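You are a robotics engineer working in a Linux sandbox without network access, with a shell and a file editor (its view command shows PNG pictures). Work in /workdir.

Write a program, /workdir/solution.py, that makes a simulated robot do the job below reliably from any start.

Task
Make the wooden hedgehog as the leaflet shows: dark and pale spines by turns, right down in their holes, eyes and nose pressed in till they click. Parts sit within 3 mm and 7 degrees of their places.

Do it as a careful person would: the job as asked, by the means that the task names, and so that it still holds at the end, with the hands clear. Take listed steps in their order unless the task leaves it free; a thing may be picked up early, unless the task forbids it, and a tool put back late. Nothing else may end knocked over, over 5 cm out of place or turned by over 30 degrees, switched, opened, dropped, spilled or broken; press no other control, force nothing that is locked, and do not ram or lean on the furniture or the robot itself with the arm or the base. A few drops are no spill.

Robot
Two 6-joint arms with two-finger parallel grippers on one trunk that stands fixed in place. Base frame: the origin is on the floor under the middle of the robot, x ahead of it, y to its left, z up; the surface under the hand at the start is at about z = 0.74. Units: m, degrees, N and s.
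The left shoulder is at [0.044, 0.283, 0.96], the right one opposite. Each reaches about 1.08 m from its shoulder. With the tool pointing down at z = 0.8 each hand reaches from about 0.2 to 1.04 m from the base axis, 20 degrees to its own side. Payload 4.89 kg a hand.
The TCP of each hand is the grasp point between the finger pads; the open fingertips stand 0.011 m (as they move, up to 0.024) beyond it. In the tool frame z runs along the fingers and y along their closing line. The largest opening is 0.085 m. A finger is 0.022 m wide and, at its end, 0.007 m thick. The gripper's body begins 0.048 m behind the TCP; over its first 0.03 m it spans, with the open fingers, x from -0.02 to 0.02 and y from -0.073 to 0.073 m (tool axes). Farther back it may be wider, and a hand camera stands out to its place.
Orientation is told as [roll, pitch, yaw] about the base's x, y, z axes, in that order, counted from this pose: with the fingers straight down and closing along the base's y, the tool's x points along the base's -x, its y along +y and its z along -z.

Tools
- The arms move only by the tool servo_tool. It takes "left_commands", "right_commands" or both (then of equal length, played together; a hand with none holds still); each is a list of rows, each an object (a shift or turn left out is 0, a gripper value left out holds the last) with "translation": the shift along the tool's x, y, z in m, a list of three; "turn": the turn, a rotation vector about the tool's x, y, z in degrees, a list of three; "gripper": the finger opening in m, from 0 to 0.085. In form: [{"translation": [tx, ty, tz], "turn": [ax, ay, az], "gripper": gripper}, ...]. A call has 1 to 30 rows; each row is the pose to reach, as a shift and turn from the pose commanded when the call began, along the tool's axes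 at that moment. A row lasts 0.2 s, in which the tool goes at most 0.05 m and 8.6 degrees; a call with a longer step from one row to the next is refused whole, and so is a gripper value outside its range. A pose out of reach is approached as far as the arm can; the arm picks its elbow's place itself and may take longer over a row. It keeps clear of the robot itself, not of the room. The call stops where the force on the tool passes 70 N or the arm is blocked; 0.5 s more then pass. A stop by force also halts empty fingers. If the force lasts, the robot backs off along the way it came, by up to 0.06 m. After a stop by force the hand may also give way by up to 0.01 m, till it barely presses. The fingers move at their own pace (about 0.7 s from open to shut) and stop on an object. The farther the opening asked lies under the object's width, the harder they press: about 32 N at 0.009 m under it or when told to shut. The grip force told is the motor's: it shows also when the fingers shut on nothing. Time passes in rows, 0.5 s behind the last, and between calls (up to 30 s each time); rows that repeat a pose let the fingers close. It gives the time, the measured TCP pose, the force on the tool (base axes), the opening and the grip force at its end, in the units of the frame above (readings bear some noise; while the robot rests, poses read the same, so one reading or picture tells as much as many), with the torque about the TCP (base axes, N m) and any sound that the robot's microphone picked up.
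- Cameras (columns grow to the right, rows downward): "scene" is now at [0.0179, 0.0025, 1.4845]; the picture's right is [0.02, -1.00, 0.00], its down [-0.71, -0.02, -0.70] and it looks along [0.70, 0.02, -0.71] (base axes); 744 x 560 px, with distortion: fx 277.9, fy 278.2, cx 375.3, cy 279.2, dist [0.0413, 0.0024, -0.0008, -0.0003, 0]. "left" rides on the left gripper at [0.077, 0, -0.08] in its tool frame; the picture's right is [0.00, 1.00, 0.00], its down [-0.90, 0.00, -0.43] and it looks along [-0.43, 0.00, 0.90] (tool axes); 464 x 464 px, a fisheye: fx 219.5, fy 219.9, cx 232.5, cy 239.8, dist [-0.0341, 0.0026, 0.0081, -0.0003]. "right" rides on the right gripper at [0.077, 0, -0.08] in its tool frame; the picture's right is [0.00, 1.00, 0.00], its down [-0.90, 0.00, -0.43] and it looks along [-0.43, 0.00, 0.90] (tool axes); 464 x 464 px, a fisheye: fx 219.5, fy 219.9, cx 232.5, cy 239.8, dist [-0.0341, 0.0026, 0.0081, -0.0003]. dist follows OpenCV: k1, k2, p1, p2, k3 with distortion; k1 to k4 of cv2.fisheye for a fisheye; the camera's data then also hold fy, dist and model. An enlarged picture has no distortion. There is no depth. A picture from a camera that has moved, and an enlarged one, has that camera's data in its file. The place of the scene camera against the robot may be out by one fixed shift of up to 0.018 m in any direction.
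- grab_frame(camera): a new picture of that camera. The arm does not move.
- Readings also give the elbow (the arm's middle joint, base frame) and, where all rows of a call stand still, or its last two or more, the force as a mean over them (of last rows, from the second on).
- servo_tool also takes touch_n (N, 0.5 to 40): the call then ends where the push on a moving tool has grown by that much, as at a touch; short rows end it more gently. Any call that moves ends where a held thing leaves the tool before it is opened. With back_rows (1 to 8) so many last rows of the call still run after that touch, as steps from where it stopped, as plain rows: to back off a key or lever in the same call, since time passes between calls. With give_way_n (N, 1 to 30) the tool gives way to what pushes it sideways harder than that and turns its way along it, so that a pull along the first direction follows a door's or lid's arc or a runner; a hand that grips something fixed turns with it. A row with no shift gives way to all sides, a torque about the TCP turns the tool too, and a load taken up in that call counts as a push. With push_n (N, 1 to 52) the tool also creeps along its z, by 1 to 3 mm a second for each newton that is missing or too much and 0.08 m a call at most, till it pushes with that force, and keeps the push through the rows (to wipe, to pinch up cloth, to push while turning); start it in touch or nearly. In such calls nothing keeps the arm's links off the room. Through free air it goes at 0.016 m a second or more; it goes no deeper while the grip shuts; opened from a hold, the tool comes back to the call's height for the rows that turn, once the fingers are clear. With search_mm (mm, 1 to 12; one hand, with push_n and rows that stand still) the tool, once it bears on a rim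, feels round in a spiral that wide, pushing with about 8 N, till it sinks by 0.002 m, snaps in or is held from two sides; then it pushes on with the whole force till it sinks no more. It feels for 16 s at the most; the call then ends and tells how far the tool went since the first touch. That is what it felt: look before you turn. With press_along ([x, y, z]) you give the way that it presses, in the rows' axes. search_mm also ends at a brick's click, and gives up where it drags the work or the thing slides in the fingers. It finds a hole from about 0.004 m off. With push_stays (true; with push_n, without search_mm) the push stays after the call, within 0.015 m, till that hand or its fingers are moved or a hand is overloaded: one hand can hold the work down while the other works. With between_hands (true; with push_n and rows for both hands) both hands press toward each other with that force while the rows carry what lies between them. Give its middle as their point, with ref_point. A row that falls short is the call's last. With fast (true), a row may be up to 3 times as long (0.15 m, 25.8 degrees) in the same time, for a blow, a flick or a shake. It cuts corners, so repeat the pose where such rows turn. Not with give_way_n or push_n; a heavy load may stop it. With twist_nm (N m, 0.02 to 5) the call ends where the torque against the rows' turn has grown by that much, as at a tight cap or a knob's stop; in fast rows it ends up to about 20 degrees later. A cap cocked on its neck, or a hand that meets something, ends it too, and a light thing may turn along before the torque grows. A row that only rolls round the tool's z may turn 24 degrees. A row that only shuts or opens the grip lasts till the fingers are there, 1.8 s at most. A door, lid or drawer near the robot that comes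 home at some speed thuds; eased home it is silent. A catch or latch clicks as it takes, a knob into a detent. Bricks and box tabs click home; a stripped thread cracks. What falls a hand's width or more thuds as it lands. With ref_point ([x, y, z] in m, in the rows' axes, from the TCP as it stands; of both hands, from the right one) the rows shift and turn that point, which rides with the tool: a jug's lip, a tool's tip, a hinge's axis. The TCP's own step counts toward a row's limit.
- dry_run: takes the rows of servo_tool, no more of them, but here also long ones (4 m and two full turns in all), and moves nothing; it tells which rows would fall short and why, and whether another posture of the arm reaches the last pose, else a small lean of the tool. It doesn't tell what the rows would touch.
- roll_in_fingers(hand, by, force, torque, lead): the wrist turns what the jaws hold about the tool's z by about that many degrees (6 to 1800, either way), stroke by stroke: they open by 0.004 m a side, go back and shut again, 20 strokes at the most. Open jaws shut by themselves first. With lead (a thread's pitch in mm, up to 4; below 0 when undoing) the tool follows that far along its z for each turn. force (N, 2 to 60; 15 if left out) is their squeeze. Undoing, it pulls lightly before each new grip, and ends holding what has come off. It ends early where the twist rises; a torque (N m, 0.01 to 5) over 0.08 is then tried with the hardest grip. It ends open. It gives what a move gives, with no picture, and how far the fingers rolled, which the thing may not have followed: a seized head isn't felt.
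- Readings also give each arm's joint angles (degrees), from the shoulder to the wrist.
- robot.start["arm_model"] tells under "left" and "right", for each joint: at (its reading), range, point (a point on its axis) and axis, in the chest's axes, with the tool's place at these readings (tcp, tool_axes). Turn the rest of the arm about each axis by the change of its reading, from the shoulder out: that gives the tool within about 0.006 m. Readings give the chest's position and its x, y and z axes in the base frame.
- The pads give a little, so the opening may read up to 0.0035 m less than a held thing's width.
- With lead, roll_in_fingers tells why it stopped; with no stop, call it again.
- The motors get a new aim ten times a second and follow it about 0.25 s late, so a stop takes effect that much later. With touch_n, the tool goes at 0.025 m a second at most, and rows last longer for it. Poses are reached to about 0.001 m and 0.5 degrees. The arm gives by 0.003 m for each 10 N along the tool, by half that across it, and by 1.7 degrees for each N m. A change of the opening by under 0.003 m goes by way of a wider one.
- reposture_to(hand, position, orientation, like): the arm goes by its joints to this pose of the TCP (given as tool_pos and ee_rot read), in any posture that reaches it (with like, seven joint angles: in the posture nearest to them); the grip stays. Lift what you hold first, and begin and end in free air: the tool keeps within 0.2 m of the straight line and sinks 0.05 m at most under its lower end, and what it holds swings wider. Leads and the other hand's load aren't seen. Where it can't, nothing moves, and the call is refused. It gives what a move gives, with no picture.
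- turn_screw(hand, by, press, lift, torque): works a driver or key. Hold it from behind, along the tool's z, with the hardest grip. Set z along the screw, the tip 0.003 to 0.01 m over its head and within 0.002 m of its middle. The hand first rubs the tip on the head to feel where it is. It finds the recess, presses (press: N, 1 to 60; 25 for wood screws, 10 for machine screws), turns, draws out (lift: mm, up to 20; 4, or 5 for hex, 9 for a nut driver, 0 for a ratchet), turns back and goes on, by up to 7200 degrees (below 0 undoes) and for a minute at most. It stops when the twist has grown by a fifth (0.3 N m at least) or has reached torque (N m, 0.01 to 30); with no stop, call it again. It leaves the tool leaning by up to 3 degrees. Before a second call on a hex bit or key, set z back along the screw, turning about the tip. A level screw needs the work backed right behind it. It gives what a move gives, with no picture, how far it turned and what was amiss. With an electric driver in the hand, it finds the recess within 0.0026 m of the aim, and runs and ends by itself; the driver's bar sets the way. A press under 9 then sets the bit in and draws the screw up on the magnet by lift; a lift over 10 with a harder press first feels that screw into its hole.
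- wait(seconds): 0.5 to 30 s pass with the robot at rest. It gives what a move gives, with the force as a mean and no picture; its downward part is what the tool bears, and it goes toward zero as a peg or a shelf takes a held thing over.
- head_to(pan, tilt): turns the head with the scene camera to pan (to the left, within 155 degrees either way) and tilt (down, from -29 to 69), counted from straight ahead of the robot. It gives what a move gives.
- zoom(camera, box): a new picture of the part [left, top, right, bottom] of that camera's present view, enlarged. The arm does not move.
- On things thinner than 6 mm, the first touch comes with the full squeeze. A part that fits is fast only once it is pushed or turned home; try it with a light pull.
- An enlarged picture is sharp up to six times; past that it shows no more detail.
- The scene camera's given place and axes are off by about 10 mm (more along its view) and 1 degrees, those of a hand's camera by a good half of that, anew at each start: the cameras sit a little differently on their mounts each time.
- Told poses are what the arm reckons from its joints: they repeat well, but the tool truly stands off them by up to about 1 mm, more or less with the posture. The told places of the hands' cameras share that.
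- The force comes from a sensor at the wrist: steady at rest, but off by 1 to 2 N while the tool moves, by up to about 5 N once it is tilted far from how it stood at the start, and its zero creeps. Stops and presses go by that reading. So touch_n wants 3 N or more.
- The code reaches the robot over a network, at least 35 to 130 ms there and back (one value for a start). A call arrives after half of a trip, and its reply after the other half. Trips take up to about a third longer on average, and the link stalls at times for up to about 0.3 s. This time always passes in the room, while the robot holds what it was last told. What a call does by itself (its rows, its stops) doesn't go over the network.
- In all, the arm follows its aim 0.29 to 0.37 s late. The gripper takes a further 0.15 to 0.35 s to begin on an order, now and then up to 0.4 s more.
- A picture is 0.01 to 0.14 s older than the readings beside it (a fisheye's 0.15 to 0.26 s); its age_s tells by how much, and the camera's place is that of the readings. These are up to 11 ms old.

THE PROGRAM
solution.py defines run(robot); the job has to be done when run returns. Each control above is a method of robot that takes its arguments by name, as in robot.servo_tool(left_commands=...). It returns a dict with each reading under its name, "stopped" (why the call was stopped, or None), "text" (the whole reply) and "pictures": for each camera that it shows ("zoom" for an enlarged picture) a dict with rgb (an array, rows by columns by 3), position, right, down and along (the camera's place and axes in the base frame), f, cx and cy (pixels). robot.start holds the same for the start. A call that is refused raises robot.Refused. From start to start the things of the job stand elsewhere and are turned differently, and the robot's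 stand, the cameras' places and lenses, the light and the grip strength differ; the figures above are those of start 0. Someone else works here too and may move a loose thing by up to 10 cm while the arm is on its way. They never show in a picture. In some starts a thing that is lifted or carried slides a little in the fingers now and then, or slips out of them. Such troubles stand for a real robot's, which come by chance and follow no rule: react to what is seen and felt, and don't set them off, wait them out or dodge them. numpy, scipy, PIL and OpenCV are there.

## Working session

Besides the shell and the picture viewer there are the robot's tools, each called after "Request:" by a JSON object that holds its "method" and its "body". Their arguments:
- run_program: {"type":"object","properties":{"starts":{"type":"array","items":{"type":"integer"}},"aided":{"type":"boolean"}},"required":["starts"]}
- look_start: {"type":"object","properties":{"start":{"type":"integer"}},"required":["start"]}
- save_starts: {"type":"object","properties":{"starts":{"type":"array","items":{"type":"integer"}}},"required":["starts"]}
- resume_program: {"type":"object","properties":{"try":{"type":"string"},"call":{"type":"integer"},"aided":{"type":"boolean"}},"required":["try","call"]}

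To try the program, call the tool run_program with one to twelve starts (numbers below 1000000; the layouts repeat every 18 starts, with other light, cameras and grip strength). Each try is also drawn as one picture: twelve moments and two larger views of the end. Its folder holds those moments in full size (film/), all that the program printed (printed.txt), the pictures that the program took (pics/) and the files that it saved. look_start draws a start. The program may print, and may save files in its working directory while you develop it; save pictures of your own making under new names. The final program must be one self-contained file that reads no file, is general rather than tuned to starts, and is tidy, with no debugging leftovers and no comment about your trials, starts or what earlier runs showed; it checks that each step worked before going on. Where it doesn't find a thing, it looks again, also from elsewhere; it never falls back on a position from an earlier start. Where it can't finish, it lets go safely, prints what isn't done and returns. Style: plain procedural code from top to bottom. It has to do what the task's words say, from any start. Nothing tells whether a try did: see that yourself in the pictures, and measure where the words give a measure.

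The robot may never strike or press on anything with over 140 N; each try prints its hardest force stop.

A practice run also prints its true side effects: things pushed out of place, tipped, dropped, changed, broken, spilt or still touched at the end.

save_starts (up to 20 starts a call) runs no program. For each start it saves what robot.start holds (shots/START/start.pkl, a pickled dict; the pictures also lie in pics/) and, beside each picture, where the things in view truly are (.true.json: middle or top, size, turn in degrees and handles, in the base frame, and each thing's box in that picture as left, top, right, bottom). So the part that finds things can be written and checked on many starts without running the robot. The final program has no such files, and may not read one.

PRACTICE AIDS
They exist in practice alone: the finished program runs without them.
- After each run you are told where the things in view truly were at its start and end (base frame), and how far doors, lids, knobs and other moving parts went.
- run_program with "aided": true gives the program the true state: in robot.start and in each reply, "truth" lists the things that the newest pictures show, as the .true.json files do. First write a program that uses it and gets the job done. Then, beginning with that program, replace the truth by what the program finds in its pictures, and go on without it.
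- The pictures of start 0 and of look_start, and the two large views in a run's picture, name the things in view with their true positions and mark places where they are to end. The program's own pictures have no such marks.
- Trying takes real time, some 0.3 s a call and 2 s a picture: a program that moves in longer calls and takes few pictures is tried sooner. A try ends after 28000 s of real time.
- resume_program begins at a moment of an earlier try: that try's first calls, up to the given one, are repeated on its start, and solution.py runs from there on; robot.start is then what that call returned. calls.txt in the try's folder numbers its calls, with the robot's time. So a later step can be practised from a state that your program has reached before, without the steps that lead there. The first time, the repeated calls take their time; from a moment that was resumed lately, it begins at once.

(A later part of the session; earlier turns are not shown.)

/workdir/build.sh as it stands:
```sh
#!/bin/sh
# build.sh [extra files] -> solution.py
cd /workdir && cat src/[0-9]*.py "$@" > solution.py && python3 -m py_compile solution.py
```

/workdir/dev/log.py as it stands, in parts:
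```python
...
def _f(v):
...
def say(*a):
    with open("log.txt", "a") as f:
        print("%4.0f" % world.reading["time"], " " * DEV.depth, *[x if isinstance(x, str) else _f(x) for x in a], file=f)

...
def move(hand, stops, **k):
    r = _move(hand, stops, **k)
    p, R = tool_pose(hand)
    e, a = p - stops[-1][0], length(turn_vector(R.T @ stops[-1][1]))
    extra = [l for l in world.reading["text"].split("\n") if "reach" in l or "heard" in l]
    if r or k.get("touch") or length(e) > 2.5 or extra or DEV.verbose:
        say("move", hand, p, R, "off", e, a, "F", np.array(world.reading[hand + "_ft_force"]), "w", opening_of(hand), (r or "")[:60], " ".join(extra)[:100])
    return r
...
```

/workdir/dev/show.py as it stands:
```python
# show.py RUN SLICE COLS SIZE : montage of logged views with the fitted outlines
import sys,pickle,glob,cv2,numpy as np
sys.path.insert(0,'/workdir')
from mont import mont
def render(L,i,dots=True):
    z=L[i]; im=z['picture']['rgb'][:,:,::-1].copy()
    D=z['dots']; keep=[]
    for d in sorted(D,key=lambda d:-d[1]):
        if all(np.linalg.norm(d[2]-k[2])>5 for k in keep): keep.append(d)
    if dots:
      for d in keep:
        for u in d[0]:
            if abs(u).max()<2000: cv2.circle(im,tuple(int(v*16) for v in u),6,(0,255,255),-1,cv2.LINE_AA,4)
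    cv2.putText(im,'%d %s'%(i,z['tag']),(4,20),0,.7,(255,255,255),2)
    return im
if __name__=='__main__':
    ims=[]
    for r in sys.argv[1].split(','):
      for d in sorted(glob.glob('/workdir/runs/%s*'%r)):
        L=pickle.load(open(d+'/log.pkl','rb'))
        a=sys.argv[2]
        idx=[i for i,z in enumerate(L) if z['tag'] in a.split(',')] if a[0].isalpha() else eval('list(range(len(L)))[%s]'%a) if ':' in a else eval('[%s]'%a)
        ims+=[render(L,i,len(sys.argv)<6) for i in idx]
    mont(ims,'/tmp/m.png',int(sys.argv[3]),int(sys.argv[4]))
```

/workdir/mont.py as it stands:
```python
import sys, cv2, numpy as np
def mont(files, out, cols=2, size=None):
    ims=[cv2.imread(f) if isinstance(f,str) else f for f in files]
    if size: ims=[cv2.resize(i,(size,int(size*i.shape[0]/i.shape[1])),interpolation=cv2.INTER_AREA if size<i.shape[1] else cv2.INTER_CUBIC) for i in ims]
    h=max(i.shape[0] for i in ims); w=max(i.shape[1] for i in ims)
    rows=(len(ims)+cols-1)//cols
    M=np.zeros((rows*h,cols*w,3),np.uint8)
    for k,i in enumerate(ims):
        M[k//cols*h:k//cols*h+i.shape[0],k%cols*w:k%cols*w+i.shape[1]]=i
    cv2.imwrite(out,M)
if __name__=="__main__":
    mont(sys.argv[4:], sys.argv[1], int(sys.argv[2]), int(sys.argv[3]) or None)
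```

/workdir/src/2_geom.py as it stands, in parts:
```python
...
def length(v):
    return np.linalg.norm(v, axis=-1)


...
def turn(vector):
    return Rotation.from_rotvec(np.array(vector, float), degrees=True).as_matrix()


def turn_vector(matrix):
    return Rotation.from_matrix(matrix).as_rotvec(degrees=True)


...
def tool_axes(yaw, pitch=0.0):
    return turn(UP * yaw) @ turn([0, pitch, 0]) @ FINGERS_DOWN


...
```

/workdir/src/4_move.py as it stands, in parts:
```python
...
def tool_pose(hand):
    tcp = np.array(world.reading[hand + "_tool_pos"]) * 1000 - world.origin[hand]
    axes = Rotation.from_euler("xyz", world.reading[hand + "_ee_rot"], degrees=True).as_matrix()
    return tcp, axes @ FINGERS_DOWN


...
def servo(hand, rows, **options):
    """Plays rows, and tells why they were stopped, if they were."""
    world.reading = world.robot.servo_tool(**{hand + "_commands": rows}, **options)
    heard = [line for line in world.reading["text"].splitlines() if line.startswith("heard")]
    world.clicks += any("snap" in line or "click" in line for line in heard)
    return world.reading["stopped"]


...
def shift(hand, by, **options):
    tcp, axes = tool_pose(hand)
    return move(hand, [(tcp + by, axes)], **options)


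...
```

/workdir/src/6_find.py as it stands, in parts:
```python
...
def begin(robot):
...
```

Request:
{"method": "run_program", "body": {"starts": [4,12], "aided": true}}

```text
start 4: the program ran to its end; ended at 508 s after 307 calls; force stops 0; side effects: none; picture: runs/011_start4/film.png
truly, at the start (base frame, m): hedgehog body middle [0.722, 0.009, 0.77], turned 173.0 degrees; walnut spine middle [0.74, 0.195, 0.782], turned -90.0 degrees; maple spine middle [0.74, -0.175, 0.782], turned -90.0 degrees; walnut spine middle [0.74, 0.155, 0.782], turned -90.0 degrees; maple spine middle [0.74, -0.215, 0.782], turned -90.0 degrees; walnut spine middle [0.782, 0.195, 0.782], turned -90.0 degrees; maple spine middle [0.782, -0.175, 0.782], turned -90.0 degrees; walnut spine middle [0.782, 0.155, 0.782], turned -90.0 degrees; maple spine middle [0.782, -0.215, 0.782], turned -90.0 degrees; walnut spine middle [0.824, 0.195, 0.782], turned -90.0 degrees; maple spine middle [0.824, -0.175, 0.782], turned -90.0 degrees; walnut spine middle [0.824, 0.155, 0.782], turned -90.0 degrees; maple spine middle [0.824, -0.215, 0.782], turned -90.0 degrees; glass eye middle [0.614, 0.242, 0.75], turned -117.0 degrees; glass eye middle [0.648, 0.147, 0.75], turned 165.0 degrees; glass nose middle [0.647, -0.138, 0.752], turned 144.0 degrees
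truly, at the end (base frame, m): hedgehog body middle [0.722, 0.009, 0.77], turned 172.0 degrees; walnut spine middle [0.733, 0.037, 0.813], turned -151.0 degrees; maple spine middle [0.697, -0.022, 0.815], turned -75.0 degrees; walnut spine middle [0.726, -0.022, 0.813], turned -52.0 degrees; maple spine middle [0.731, 0.007, 0.819], turned -120.0 degrees; walnut spine middle [0.701, 0.011, 0.823], turned -53.0 degrees; maple spine middle [0.764, -0.05, 0.746], turned -61.0 degrees; walnut spine middle [0.669, -0.017, 0.812], turned -48.0 degrees; maple spine middle [0.706, 0.046, 0.815], turned -171.0 degrees; walnut spine middle [0.678, 0.047, 0.812], turned -110.0 degrees; maple spine middle [0.646, -0.008, 0.802], turned -74.0 degrees; walnut spine middle [0.647, 0.019, 0.807], turned -83.0 degrees; maple spine middle [0.671, 0.016, 0.819], turned -136.0 degrees; glass eye middle [0.759, -0.009, 0.777], turned -146.0 degrees; glass eye middle [0.762, 0.016, 0.777], turned -164.0 degrees; glass nose middle [0.79, -0.001, 0.769], turned 160.0 degrees
END filled 14 views 105 robot 508s real 602s

start 12: the program ran to its end; ended at 150 s after 82 calls; force stops 0; side effects: none; picture: runs/011_start12/film.png
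truly, at the start (base frame, m): hedgehog body middle [0.744, 0.011, 0.77], turned 6.0 degrees; walnut spine middle [0.74, 0.195, 0.782], turned -90.0 degrees; maple spine middle [0.74, -0.175, 0.782], turned -90.0 degrees; walnut spine middle [0.74, 0.155, 0.782], turned -90.0 degrees; maple spine middle [0.74, -0.215, 0.782], turned -90.0 degrees; walnut spine middle [0.782, 0.195, 0.782], turned -90.0 degrees; maple spine middle [0.782, -0.175, 0.782], turned -90.0 degrees; walnut spine middle [0.782, 0.155, 0.782], turned -90.0 degrees; maple spine middle [0.782, -0.215, 0.782], turned -90.0 degrees; walnut spine middle [0.824, 0.195, 0.782], turned -90.0 degrees; maple spine middle [0.824, -0.175, 0.782], turned -90.0 degrees; walnut spine middle [0.824, 0.155, 0.782], turned -90.0 degrees; maple spine middle [0.824, -0.215, 0.782], turned -90.0 degrees; glass eye middle [0.601, 0.194, 0.75], turned 54.0 degrees; glass eye middle [0.646, 0.172, 0.75], turned -153.0 degrees; glass nose middle [0.716, -0.085, 0.752], turned -150.0 degrees
truly, at the end (base frame, m): hedgehog body middle [0.744, 0.011, 0.77], turned 6.0 degrees; walnut spine middle [0.74, 0.195, 0.782], turned -90.0 degrees; maple spine middle [0.74, -0.175, 0.782], turned -90.0 degrees; walnut spine middle [0.74, 0.155, 0.782], turned -90.0 degrees; maple spine middle [0.74, -0.215, 0.782], turned -90.0 degrees; walnut spine middle [0.782, 0.195, 0.782], turned -90.0 degrees; maple spine middle [0.782, -0.175, 0.782], turned -90.0 degrees; walnut spine middle [0.782, 0.155, 0.782], turned -90.0 degrees; maple spine middle [0.782, -0.215, 0.782], turned -90.0 degrees; walnut spine middle [0.824, 0.195, 0.782], turned -90.0 degrees; maple spine middle [0.824, -0.175, 0.782], turned -90.0 degrees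; walnut spine middle [0.824, 0.155, 0.782], turned -90.0 degrees; maple spine middle [0.824, -0.215, 0.782], turned -90.0 degrees; glass eye middle [0.704, 0.019, 0.777], turned 45.0 degrees; glass eye middle [0.646, 0.158, 0.745], turned 21.0 degrees; glass nose middle [0.716, -0.085, 0.752], turned -150.0 degrees
END filled 1 views 31 robot 150s real 139s
```

```bash
cd /workdir && sed -n '/choose_plan/,$p' runs/011_start12/log.txt | cut -c1-200; echo; grep -n "do_step\|insert ->\|pick_up -> F" runs/011_start4/log.txt | cut -c1-40 | tr -s ' ' | tr '\n' ';'
```

```text
  96   choose_plan (eye[646.3 173.0 14.0][0.0 0.0],eye[601.3 195.1 14.0][0.0 0.0]) eye[703.6 18.6 44.2][0.0 0.0] -> {part=eye[601.3 195.1 14.0][0.0 0.0] hand=left grasp=eye[-7.0 0.0 21.6][-10.0 -0.0] 
  96   >pick_up {part=eye[601.3 195.1 14.0][0.0 0.0] hand=left grasp=eye[-7.0 0.0 21.6][-10.0 -0.0] axes=R[0.0 -10.0 -20.0] merit=29.65}
 100    fit_ball (v23) (eye[601.5 195.4 14.0][0.0 0.0],0.75) by [0.2 0.3 0.0] ERR [0.5 1.4 0.0] tilt 0/0
 102    move left [591.2 199.4 34.4] R[0.4 -10.0 -20.2] off [-0.3 0.3 0.4] 0.41 F [-0.2 0.5 0.5] w 22.00  
 103    fingers 0 -> 11.30 F [-0.1 0.5 0.9] 41.10 
 105   pick_up -> True
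 105   >insert left 0
 108    fit_body (v24) -> ([744.4 13.1 0.0 7.0],0.93) [744.0 11.0 30.0 6.0 0.0]
 109     fit_part (v25) (eye[706.1 22.3 68.3][0.9 2.7],0.86,0.60) by [0.5 0.3 -0.1] ERR [1.0 2.2 -0.6] tilt 3/4
 109    look_at_load left -> True
 109    fit_body (v26) -> ([744.4 13.0 0.1 7.0],0.91) [744.0 11.0 30.0 6.0 0.0]
 113    move left [694.0 24.1 64.3] R[3.4 -9.7 -30.4] off [0.0 -0.0 -0.6] 0.31 F [0.3 1.0 0.6] w 11.30  
 115    fingers 16.50 -> 16.80 F [-0.1 0.8 0.3] 0.10 
 116   insert -> True
 116   fit_body (v27) -> ([744.2 13.1 0.2 7.1],0.92) [744.0 11.0 30.0 6.0 0.0]
 116   fit_ball (v27) (eye[704.6 20.8 39.9][0.0 0.0],0.49) by [0.0 -0.0 2.4] ERR [0.6 1.8 -3.1] tilt 0/0
 116   >press_bead 0 (left,right)
 119    fit_body (v28) -> ([744.3 12.7 0.2 7.0],0.84) [744.0 11.0 30.0 6.0 0.0]
 120    fingers 0 -> 0.00 F [-0.3 1.2 0.6] 33.20 
 124    move left [694.7 24.7 67.9] R[-0.1 -20.2 -20.1] off [-0.1 0.6 4.8] 0.26 F [-1.7 2.3 10.8] w 0.00  heard: snap
 125    move left [694.9 24.5 93.2] R[-0.1 -19.9 -20.1] off [0.2 -0.2 -4.7] 0.30 F [-0.2 1.6 0.2] w 0.00  
 125   press_bead -> True
 125  do_step -> True
 125  >do_step 1
 125   choose_plan (eye[646.3 173.0 14.0][0.0 0.0]) eye[707.7 -4.4 44.4][0.0 0.0] -> {part=eye[646.3 173.0 14.0][0.0 0.0] hand=right grasp=eye[-7.0 0.0 21.6][-10.0 -0.0] axes=R[0.0 -10.0 20.0] merit=2
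 125   >pick_up {part=eye[646.3 173.0 14.0][0.0 0.0] hand=right grasp=eye[-7.0 0.0 21.6][-10.0 -0.0] axes=R[0.0 -10.0 20.0] merit=29.67}
 129    move left [556.8 378.4 270.5] R[0.2 -0.3 0.2] off [-3.2 -1.6 0.5] 0.41 F [0.1 0.1 0.3] w 0.00  
 135    fit_ball (v29) (eye[645.9 171.6 14.0][0.0 0.0],0.96) by [-0.4 -1.5 0.0] ERR [-0.1 -0.4 0.0] tilt 0/0
 137    move right [636.9 167.8 34.9] R[0.1 -9.8 19.9] off [1.0 -0.1 0.9] 0.24 F [-0.7 -0.2 0.3] w 22.30  
 139    fingers 0 -> 0.00 F [-0.5 0.1 -0.1] 30.40 
 140    fingers 22.00 -> 22.00 F [-0.3 0.0 0.0] 0.00 
 141   pick_up -> False
 141   choose_plan () eye[707.7 -4.4 44.4][0.0 0.0] -> None
 141  do_step -> False
 150   fit_body (v30) -> ([744.0 12.0 -0.2 7.0],0.98) [744.0 11.0 30.0 6.0 0.0]
 150  find_body left -> True
 150  cams [1.2 3.6 3.1 -0.1 -0.3 -0.4] [-1.0 -0.3 3.3 0.0 0.3 -0.2] [0.0 0.0 739.9] [0.0 0.0 741.5]

32: 79 >do_step 0;46: 99 insert -> True;55: 107 do_step -> True;56: 107 >do_step 1;70: 132 insert -> True;79: 140 do_step -> True;80: 140 >do_step 2;100: 172 insert -> True;109: 182 do_step -> True;110: 182 >do_step 3;126: 210 insert -> True;129: 210 do_step -> True;130: 210 >do_step 4;145: 234 insert -> True;148: 234 do_step -> True;149: 234 >do_step 5;165: 263 insert -> True;168: 263 do_step -> True;169: 263 >do_step 6;189: 296 insert -> True;192: 296 do_step -> True;193: 296 >do_step 7;209: 324 insert -> True;212: 324 do_step -> True;213: 324 >do_step 8;228: 349 insert -> True;231: 349 do_step -> True;232: 349 >do_step 9;241: 362 insert -> False;256: 386 insert -> True;259: 386 do_step -> True;260: 386 >do_step 10;280: 423 insert -> True;283: 423 do_step -> True;284: 423 >do_step 11;300: 448 insert -> True;303: 448 do_step -> True;304: 448 >do_step 12;321: 472 insert -> True;324: 472 do_step -> True;325: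 472 >do_step 13;340: 500 insert -> True;343: 500 do_step -> True;344: 500 >do_step 14;347: 500 do_step -> False;
```

```bash
cd /workdir && python3 dev/show.py 011_start12 21: 5 380
```

```text
(no output)
```

View /tmp/m.png

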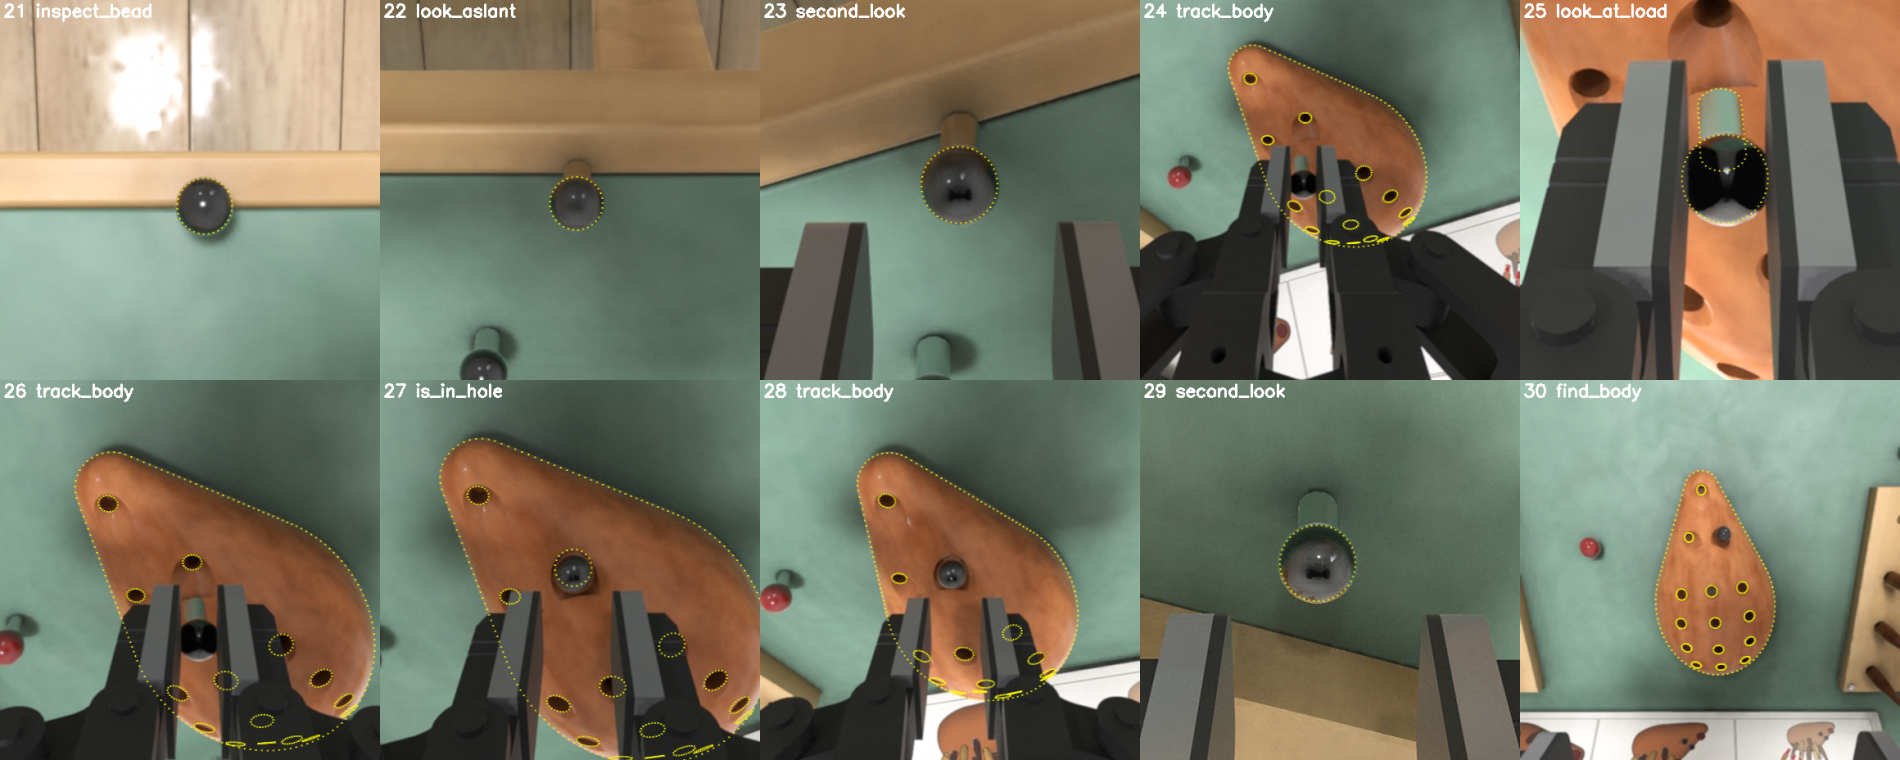

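```bash
cd /workdir && sed -n '80,109p;169,192p;232,241p' runs/011_start4/log.txt | grep -v "choose_plan\|look_at_load" | cut -c1-175; tail -1 runs/011_start4/log.txt; echo; grep -B1 look_at_load runs/011_start4/log.txt | grep fit_part | cut -c18-170; python3 dev/show.py 011_start4 look_at_load 5 380
```

```text
 140  >do_step 2
 140   >pick_up {part=nose[648.1 -138.8 17.0][0.0 0.0] hand=left grasp=nose[7.0 0.0 21.6][-0.0 -0.0] axes=R[0.0 0.0 -25.0] merit=34.21}
 150    fit_ball (v33) (nose[646.6 -137.7 17.0][0.0 0.0],0.95) by [-1.6 1.1 0.0] ERR [-0.4 0.3 0.5] tilt 0/0
 152    move left [653.7 -140.8 39.3] R[-0.2 0.0 -25.1] off [0.8 -0.2 0.7] 0.22 F [-0.2 0.2 0.6] w 25.90  
 153    fingers 0 -> 15.40 F [-0.7 0.1 1.0] 38.80 
 155   pick_up -> True
 155   >insert left 2
 158    fit_body (v34) -> ([721.5 8.9 -0.3 172.6],0.94) [722.0 9.0 30.0 173.0 0.0]
 159     fit_part (v35) (nose[788.6 -0.2 59.7][-0.7 0.1],0.84,0.76) by [0.2 -0.4 0.2] ERR [-0.4 -0.2 0.2] tilt 1/0
 159    fit_body (v36) -> ([722.0 9.3 0.3 172.4],0.93) [722.0 9.0 30.0 173.0 0.0]
 162    move left [798.4 -1.2 63.5] R[0.4 1.1 -5.2] off [0.5 -1.0 4.6] 0.18 F [-2.5 1.3 9.0] w 15.40  
 164    move left [798.0 -0.9 90.1] R[0.4 1.0 -5.2] off [-0.4 0.3 -4.5] 0.10 F [-0.2 -0.2 -0.4] w 15.40  
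 165    fit_body (v37) -> ([721.6 8.7 -0.1 172.3],0.99) [722.0 9.0 30.0 173.0 0.0]
 166     fit_part (v38) (nose[789.6 -0.1 59.2][0.3 0.6],0.80,0.82) by [-0.1 -0.0 -0.2] ERR [-0.4 0.8 0.7] tilt 1/1
 166    fit_body (v39) -> ([722.1 9.2 0.3 172.4],0.93) [722.0 9.0 30.0 173.0 0.0]
 169    move left [798.1 -0.6 59.2] R[0.3 1.0 -5.2] off [-0.2 -0.1 0.1] 0.20 F [-1.0 -0.2 -0.2] w 15.40  
 171    fingers 20.50 -> 20.80 F [-0.2 0.2 0.4] 0.00 
 172   insert -> True
 172   fit_body (v40) -> ([722.1 9.1 0.3 172.4],0.93) [722.0 9.0 30.0 173.0 0.0]
 172   fit_ball (v40) (nose[790.1 -0.2 33.6][0.0 0.0],0.91) by [0.2 -0.2 3.8] ERR [0.1 -0.2 -0.9] tilt 0/0
 172   >press_bead 2 (left,right)
 176    fit_body (v41) -> ([721.7 9.2 0.6 172.4],0.97) [722.0 9.0 30.0 173.0 0.0]
 177    fingers 0 -> 0.00 F [0.3 -0.2 0.4] 31.70 
 181    move left [789.5 0.6 64.7] R[0.5 0.2 -90.2] off [-0.1 0.5 5.0] 0.57 F [-2.3 0.8 9.3] w 0.00  heard: snap
 182    move left [789.3 0.8 90.1] R[0.4 0.2 -90.2] off [-0.2 0.2 -4.6] 0.10 F [-0.1 -0.2 0.0] w 0.00  
 182   press_bead -> True
 182  do_step -> True
 263  >do_step 6
 263   >pick_up {part=dark[781.9 195.1 32.0][0.0 0.0] hand=left grasp=dark[0.0 0.0 22.1][-0.0 -0.0] axes=R[0.0 0.0 -50.0] merit=35.79}
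 268    fit_part (v57) (dark[781.0 195.5 32.0][-0.6 0.2],0.14,0.85) by [-0.6 0.3 0.0] ERR [-1.1 0.5 0.2] tilt 1/0
 272    move left [780.9 195.5 54.1] R[0.0 -0.2 -50.1] off [-0.1 0.0 0.0] 0.22 F [-0.7 0.2 0.3] w 22.40  
 273    fingers 0 -> 12.20 F [-0.7 -0.1 0.6] 38.70 
 276   pick_up -> True
 276   >insert left 6
 278    fit_body (v58) -> ([722.0 8.6 -0.2 172.2],0.92) [722.0 8.0 30.0 172.0 0.0]
 280     fit_part (v59) (dark[702.3 11.7 104.1][-0.8 -1.3],0.73,0.93) by [0.6 0.4 -1.9] ERR [0.2 0.5 -1.6] tilt 2/2
 280    fit_body (v60) -> ([721.8 8.5 0.2 172.2],0.94) [722.0 8.0 30.0 172.0 0.0]
 283    move left [698.5 12.2 108.1] R[-1.2 -2.4 -10.0] off [-0.2 -0.3 2.0] 0.20 F [1.0 -0.4 5.1] w 11.50  
 286    fit_body (v61) -> ([722.0 8.4 -0.2 172.2],0.92) [722.0 8.0 30.0 172.0 0.0]
 288     fit_part (v62) (dark[701.7 11.3 104.7][-0.7 0.4],0.81,0.96) by [0.9 -0.2 -0.4] ERR [1.5 0.3 -2.0] tilt 1/3
 288    fit_body (v63) -> ([722.0 8.5 0.1 172.2],0.94) [722.0 8.0 30.0 172.0 0.0]
 291    move left [697.9 12.9 108.2] R[-1.0 -3.0 -10.0] off [0.7 0.5 1.7] 0.13 F [0.4 -0.4 3.1] w 11.50  
 292    move left [697.2 12.5 95.3] R[-0.9 -3.0 -10.0] off [-0.3 0.1 0.4] 0.04 F [0.2 1.5 6.0] w 11.50  
 295    fingers 16.50 -> 16.30 F [-0.4 0.0 0.2] 0.20 
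 296   insert -> True
 296   fit_body (v64) -> ([721.4 8.5 0.2 172.2],0.94) [721.0 8.0 30.0 172.0 0.0]
 296   fit_part (v64) (dark[701.0 11.2 70.2][0.0 -0.3],0.26,0.90) by [-0.1 0.1 -3.1] ERR [0.0 0.1 -2.6] tilt 0/2
 296  do_step -> True
 349  >do_step 9
 349   >pick_up {part=pale[783.5 -175.9 32.0][0.0 0.0] hand=right grasp=pale[0.0 0.0 22.1][-0.0 -0.0] axes=R[0.0 0.0 20.0] merit=35.51}
 354    fit_part (v75) (pale[783.2 -175.6 32.0][0.0 0.0],0.15,0.97) by [-0.3 0.3 0.0] ERR [1.2 -0.6 0.2] tilt 0/0
 358    move right [783.4 -175.8 53.4] R[-0.2 -0.2 20.0] off [0.2 -0.2 -0.7] 0.28 F [0.1 -0.2 0.2] w 22.40  
 359    fingers 0 -> 12.20 F [0.1 0.2 0.5] 38.80 
 361   pick_up -> True
 361   >insert right 9
 362    move right [783.9 -176.5 161.2] R[-0.2 -0.2 20.0] off [133.9 -193.9 -8.6] 31.25 F [-0.2 -0.2 -0.2] w 0.00 stopped in row 3 (right hand): the held thing left the tool; 
 362   insert -> False
 508  cams [-5.9 5.1 2.3 -0.4 -0.0 0.4] [-3.5 0.6 5.3 -0.0 0.6 0.6] [0.0 0.0 740.6] [0.0 0.0 740.7]

 (v23) (eye[758.1 -8.6 67.3][0.4 0.9],0.85,0.74) by [0.2 -0.5 0.3] ERR [0.1 0.3 0.3] tilt 1/1
 (v29) (eye[763.0 15.1 68.5][1.9 -2.6],0.86,0.84) by [-0.2 -0.1 0.2] ERR [1.9 -0.7 0.5] tilt 3/4
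 (v35) (nose[788.6 -0.2 59.7][-0.7 0.1],0.84,0.76) by [0.2 -0.4 0.2] ERR [-0.4 -0.2 0.2] tilt 1/0
 (v38) (nose[789.6 -0.1 59.2][0.3 0.6],0.80,0.82) by [-0.1 -0.0 -0.2] ERR [-0.4 0.8 0.7] tilt 1/1
 (v44) (pale[735.8 5.8 101.0][13.4 -4.6],0.89,0.94) by [0.1 0.7 0.5] ERR [1.2 -1.1 0.9] tilt 14/14
 (v49) (dark[731.4 -25.4 93.4][12.0 -14.8],0.91,0.89) by [0.4 0.4 -0.4] ERR [1.5 1.0 0.1] tilt 19/20
 (v54) (dark[735.8 39.3 93.6][12.8 11.3],0.88,0.89) by [-0.3 -1.3 -0.4] ERR [-0.9 0.3 -0.6] tilt 17/17
 (v59) (dark[702.3 11.7 104.1][-0.8 -1.3],0.73,0.93) by [0.6 0.4 -1.9] ERR [0.2 0.5 -1.6] tilt 2/2
 (v62) (dark[701.7 11.3 104.7][-0.7 0.4],0.81,0.96) by [0.9 -0.2 -0.4] ERR [1.5 0.3 -2.0] tilt 1/3
 (v67) (pale[697.8 -26.4 95.6][-2.3 -15.0],0.89,0.97) by [0.6 -0.2 -1.1] ERR [2.4 -0.0 -0.5] tilt 15/16
 (v72) (pale[706.8 48.1 97.8][-0.9 14.3],0.89,0.94) by [1.4 0.4 -0.2] ERR [1.7 -0.4 0.7] tilt 14/15
 (v78) (pale[669.0 14.2 101.2][-14.2 -0.8],0.88,0.96) by [0.5 0.5 0.2] ERR [1.5 -0.9 0.2] tilt 14/15
 (v83) (dark[665.9 -19.8 91.6][-16.5 -13.4],0.89,0.95) by [1.5 0.9 -0.9] ERR [1.0 0.9 -0.9] tilt 22/21
 (v86) (dark[665.4 -20.7 92.3][-15.4 -13.3],0.89,0.91) by [0.5 0.3 -0.5] ERR [1.7 0.9 -1.1] tilt 21/22
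 (v91) (dark[673.7 51.4 91.8][-11.5 16.7],0.88,0.93) by [0.5 -1.0 -0.9] ERR [-0.4 -0.6 -0.6] tilt 20/20
 (v96) (dark[640.4 19.4 86.8][-25.8 2.0],0.84,0.87) by [1.4 0.5 -1.2] ERR [1.0 -0.2 -1.0] tilt 26/26
 (v101) (pale[638.7 -12.6 81.3][-27.4 -10.8],0.89,0.62) by [-0.0 -0.3 -0.3] ERR [0.9 0.4 0.2] tilt 30/30
```

View /tmp/m.png

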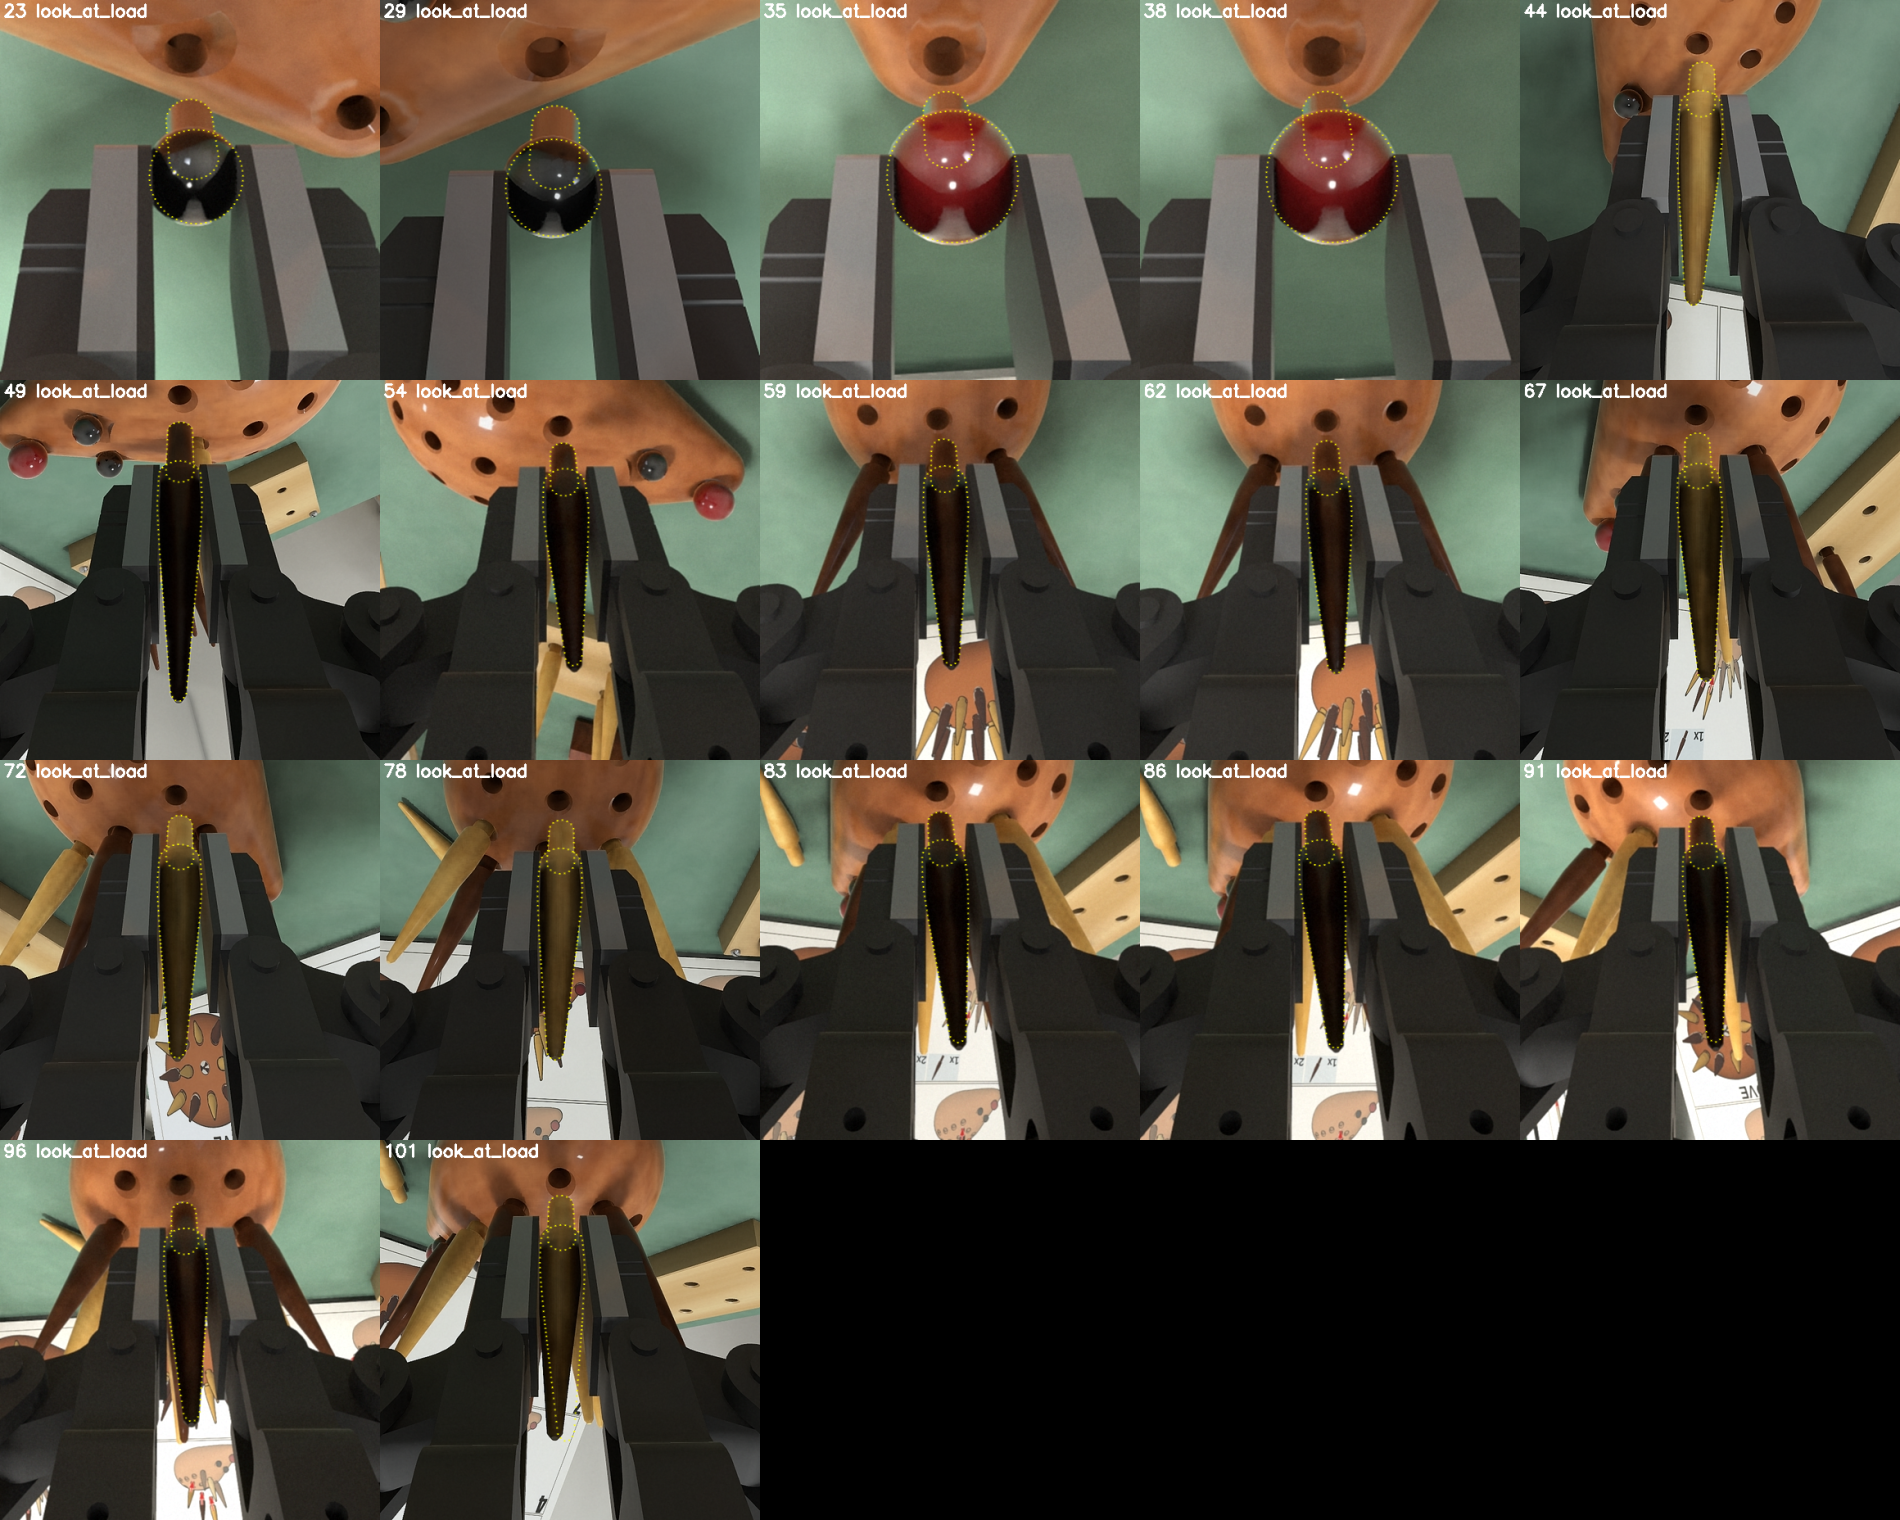

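```bash
cd /workdir && cat > /tmp/r1.py <<'E'
def run(robot):
    begin(robot)
    h="left"; rng=np.random.default_rng(1); out=[]
    for k in range(8):
        R=turn([*rng.normal(0,12,2),0])@tool_axes(rng.uniform(-60,30)); p=np.array([720,30,200])+rng.normal(0,20,3); a=-R[:,2]
        move(h,[(p+a*70,R)]); move(h,[(p+a*19,R)],step=20)
        R=turn(rng.normal(0,1.5,3))@R; p=p+rng.normal(0,1,3); row=[]
        for d in (9,5,3,1,1,-3):
            move(h,[(p+a*d,R)],step=4)
            q,Q=tool_pose(h); e=(q+Q[:,2]*50-p-a*d-R[:,2]*50)@R
            row.append(_f(e)+"%.1f"%length(turn_vector(R.T@Q)))
        servo(h,[{}]*3); q,Q=tool_pose(h); row.append(_f((q+Q[:,2]*50-p-a*d-R[:,2]*50)@R))
        say(*row); row=[]
        move(h,[(p+a*70,R)]); move(h,[(p+a*19+rng.normal(0,1,3),turn(rng.normal(0,1.5,3))@R)],step=20); move(h,[(p+a*9,R)],step=4)
        for d in (5,3,1,1,-3):
            q,Q=tool_pose(h); shift(h,p+a*d+R[:,2]*50-q-Q[:,2]*50,step=4)
            q,Q=tool_pose(h); e=(q+Q[:,2]*50-p-a*d-R[:,2]*50)@R
            row.append(_f(e)+"%.1f"%length(turn_vector(R.T@Q)))
        say("   shift only:   ",*row)
E
./build.sh /tmp/r1.py dev/log.py
```

```text
(no output)
```

Request:
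{"method": "run_program", "body": {"starts": [4], "aided": true}}

```text
start 4: the program ran to its end; ended at 180 s after 136 calls; force stops 0; side effects: none; picture: runs/012_start4/film.png
truly, at the start (base frame, m): hedgehog body middle [0.722, 0.009, 0.77], turned 173.0 degrees; walnut spine middle [0.74, 0.195, 0.782], turned -90.0 degrees; maple spine middle [0.74, -0.175, 0.782], turned -90.0 degrees; walnut spine middle [0.74, 0.155, 0.782], turned -90.0 degrees; maple spine middle [0.74, -0.215, 0.782], turned -90.0 degrees; walnut spine middle [0.782, 0.195, 0.782], turned -90.0 degrees; maple spine middle [0.782, -0.175, 0.782], turned -90.0 degrees; walnut spine middle [0.782, 0.155, 0.782], turned -90.0 degrees; maple spine middle [0.782, -0.215, 0.782], turned -90.0 degrees; walnut spine middle [0.824, 0.195, 0.782], turned -90.0 degrees; maple spine middle [0.824, -0.175, 0.782], turned -90.0 degrees; walnut spine middle [0.824, 0.155, 0.782], turned -90.0 degrees; maple spine middle [0.824, -0.215, 0.782], turned -90.0 degrees; glass eye middle [0.614, 0.242, 0.75], turned -117.0 degrees; glass eye middle [0.648, 0.147, 0.75], turned 165.0 degrees; glass nose middle [0.647, -0.138, 0.752], turned 144.0 degrees
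truly, at the end (base frame, m): hedgehog body middle [0.722, 0.009, 0.77], turned 173.0 degrees; walnut spine middle [0.74, 0.195, 0.782], turned -90.0 degrees; maple spine middle [0.74, -0.175, 0.782], turned -90.0 degrees; walnut spine middle [0.74, 0.155, 0.782], turned -90.0 degrees; maple spine middle [0.74, -0.215, 0.782], turned -90.0 degrees; walnut spine middle [0.782, 0.195, 0.782], turned -90.0 degrees; maple spine middle [0.782, -0.175, 0.782], turned -90.0 degrees; walnut spine middle [0.782, 0.155, 0.782], turned -90.0 degrees; maple spine middle [0.782, -0.215, 0.782], turned -90.0 degrees; walnut spine middle [0.824, 0.195, 0.782], turned -90.0 degrees; maple spine middle [0.824, -0.175, 0.782], turned -90.0 degrees; walnut spine middle [0.824, 0.155, 0.782], turned -90.0 degrees; maple spine middle [0.824, -0.215, 0.782], turned -90.0 degrees; glass eye middle [0.614, 0.242, 0.75], turned -117.0 degrees; glass eye middle [0.648, 0.147, 0.75], turned 165.0 degrees; glass nose middle [0.647, -0.138, 0.752], turned 144.0 degrees
END filled 0 views 0 robot 180s real 159s
```

```bash
cd /workdir && cat runs/012_start4/log.txt
```

```text
  12  [-0.5 -0.3 -0.1]0.2 [0.6 -0.3 0.2]0.2 [0.6 0.0 0.2]0.6 [-0.1 0.1 0.0]0.2 [-0.4 0.3 0.0]0.4 [0.3 -0.2 -0.1]0.4 [0.3 -0.1 -0.2]
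  22     shift only:    [0.4 0.6 0.3]0.5 [-0.3 -0.3 -0.9]0.5 [0.4 0.1 0.5]0.5 [-0.5 -0.0 0.2]0.5 [0.4 0.2 -0.1]0.5
  35  [-0.4 -0.3 0.0]0.3 [-0.1 0.6 -0.3]0.3 [0.3 -0.1 -0.1]0.3 [0.1 0.4 0.7]0.5 [0.1 -1.4 -0.1]0.6 [-0.0 0.1 -0.0]0.3 [-0.0 0.1 -0.1]
  46     shift only:    [-0.4 -0.0 0.1]0.2 [-0.6 0.1 0.1]0.2 [0.7 -0.6 0.4]0.2 [-0.4 0.4 -0.0]0.2 [-0.4 0.0 -0.6]0.2
  58  [-0.3 0.5 0.5]0.2 [-0.6 -0.3 -0.9]0.6 [0.2 -0.5 0.4]0.2 [-0.0 0.3 -0.4]0.2 [0.1 0.1 0.5]0.5 [0.8 0.1 -0.5]0.2 [0.7 0.2 -0.5]
  68     shift only:    [0.1 -0.1 0.1]0.2 [0.9 -0.4 -0.1]0.2 [-0.8 0.3 -0.2]0.2 [-0.2 -0.7 0.1]0.2 [0.5 1.0 -0.1]0.2
  81  [-0.1 0.6 -0.1]0.4 [0.8 -0.4 -0.4]0.2 [0.2 0.3 0.0]0.2 [-0.7 -1.0 0.1]0.6 [0.5 0.8 0.4]0.4 [-0.4 -0.1 -0.3]0.2 [-0.3 -0.2 -0.5]
  91     shift only:    [-0.1 -0.4 -0.6]0.1 [0.3 0.3 -0.2]0.1 [0.0 -0.4 -0.2]0.1 [-0.5 0.7 0.1]0.1 [-0.3 0.2 0.2]0.1
 104  [0.0 0.3 0.5]0.3 [0.0 -0.4 -0.2]0.2 [0.2 0.1 -0.3]0.2 [-0.8 0.4 0.6]0.3 [0.8 0.1 -0.5]0.5 [-0.1 0.0 0.1]0.2 [-0.1 -0.0 -0.0]
 114     shift only:    [0.0 -0.7 0.2]0.5 [-0.5 0.2 -0.2]0.5 [0.2 -0.2 0.1]0.5 [0.2 -0.2 0.1]0.5 [-0.6 0.5 0.0]0.5
 126  [-0.1 0.9 -0.2]0.3 [-0.1 -0.2 0.2]0.4 [0.4 -0.2 0.2]0.5 [-0.3 -0.1 0.1]0.3 [0.1 0.0 0.1]0.4 [0.1 -0.3 -0.9]0.4 [0.0 -0.2 -0.9]
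 136     shift only:    [-0.8 0.4 0.4]0.2 [0.7 0.0 -0.6]0.2 [-0.2 -0.5 0.6]0.2 [-0.1 -0.2 -0.5]0.2 [-0.0 0.3 0.0]0.2
 148  [-0.3 0.2 -0.0]0.3 [-0.5 -0.1 -0.2]0.4 [0.0 -0.3 -0.6]0.3 [-0.1 -0.0 0.8]0.4 [0.5 0.2 -0.2]0.3 [-0.5 0.3 0.0]0.3 [-0.5 0.2 -0.0]
 158     shift only:    [0.2 0.1 0.1]0.1 [-0.4 -0.4 -0.0]0.1 [0.8 0.3 0.7]0.1 [0.2 0.2 -0.7]0.1 [-0.8 0.4 0.6]0.1
 170  [0.4 0.3 0.4]0.4 [-0.2 -0.3 -0.4]0.4 [0.2 0.1 0.8]0.4 [-0.2 -0.6 -0.2]0.3 [0.9 0.3 -0.6]0.4 [-0.6 0.1 0.6]0.2 [-0.5 0.0 0.6]
 180     shift only:    [-0.9 0.1 -0.0]0.2 [-0.3 -0.3 0.3]0.2 [0.6 -0.2 0.4]0.2 [-0.3 0.1 0.3]0.2 [0.5 0.4 -0.7]0.2
 180  cams [0.0 0.0 0.0 0.0 0.0 0.0] [0.0 0.0 0.0 0.0 0.0 0.0] [0.0 0.0 740.0] [0.0 0.0 740.0]
```

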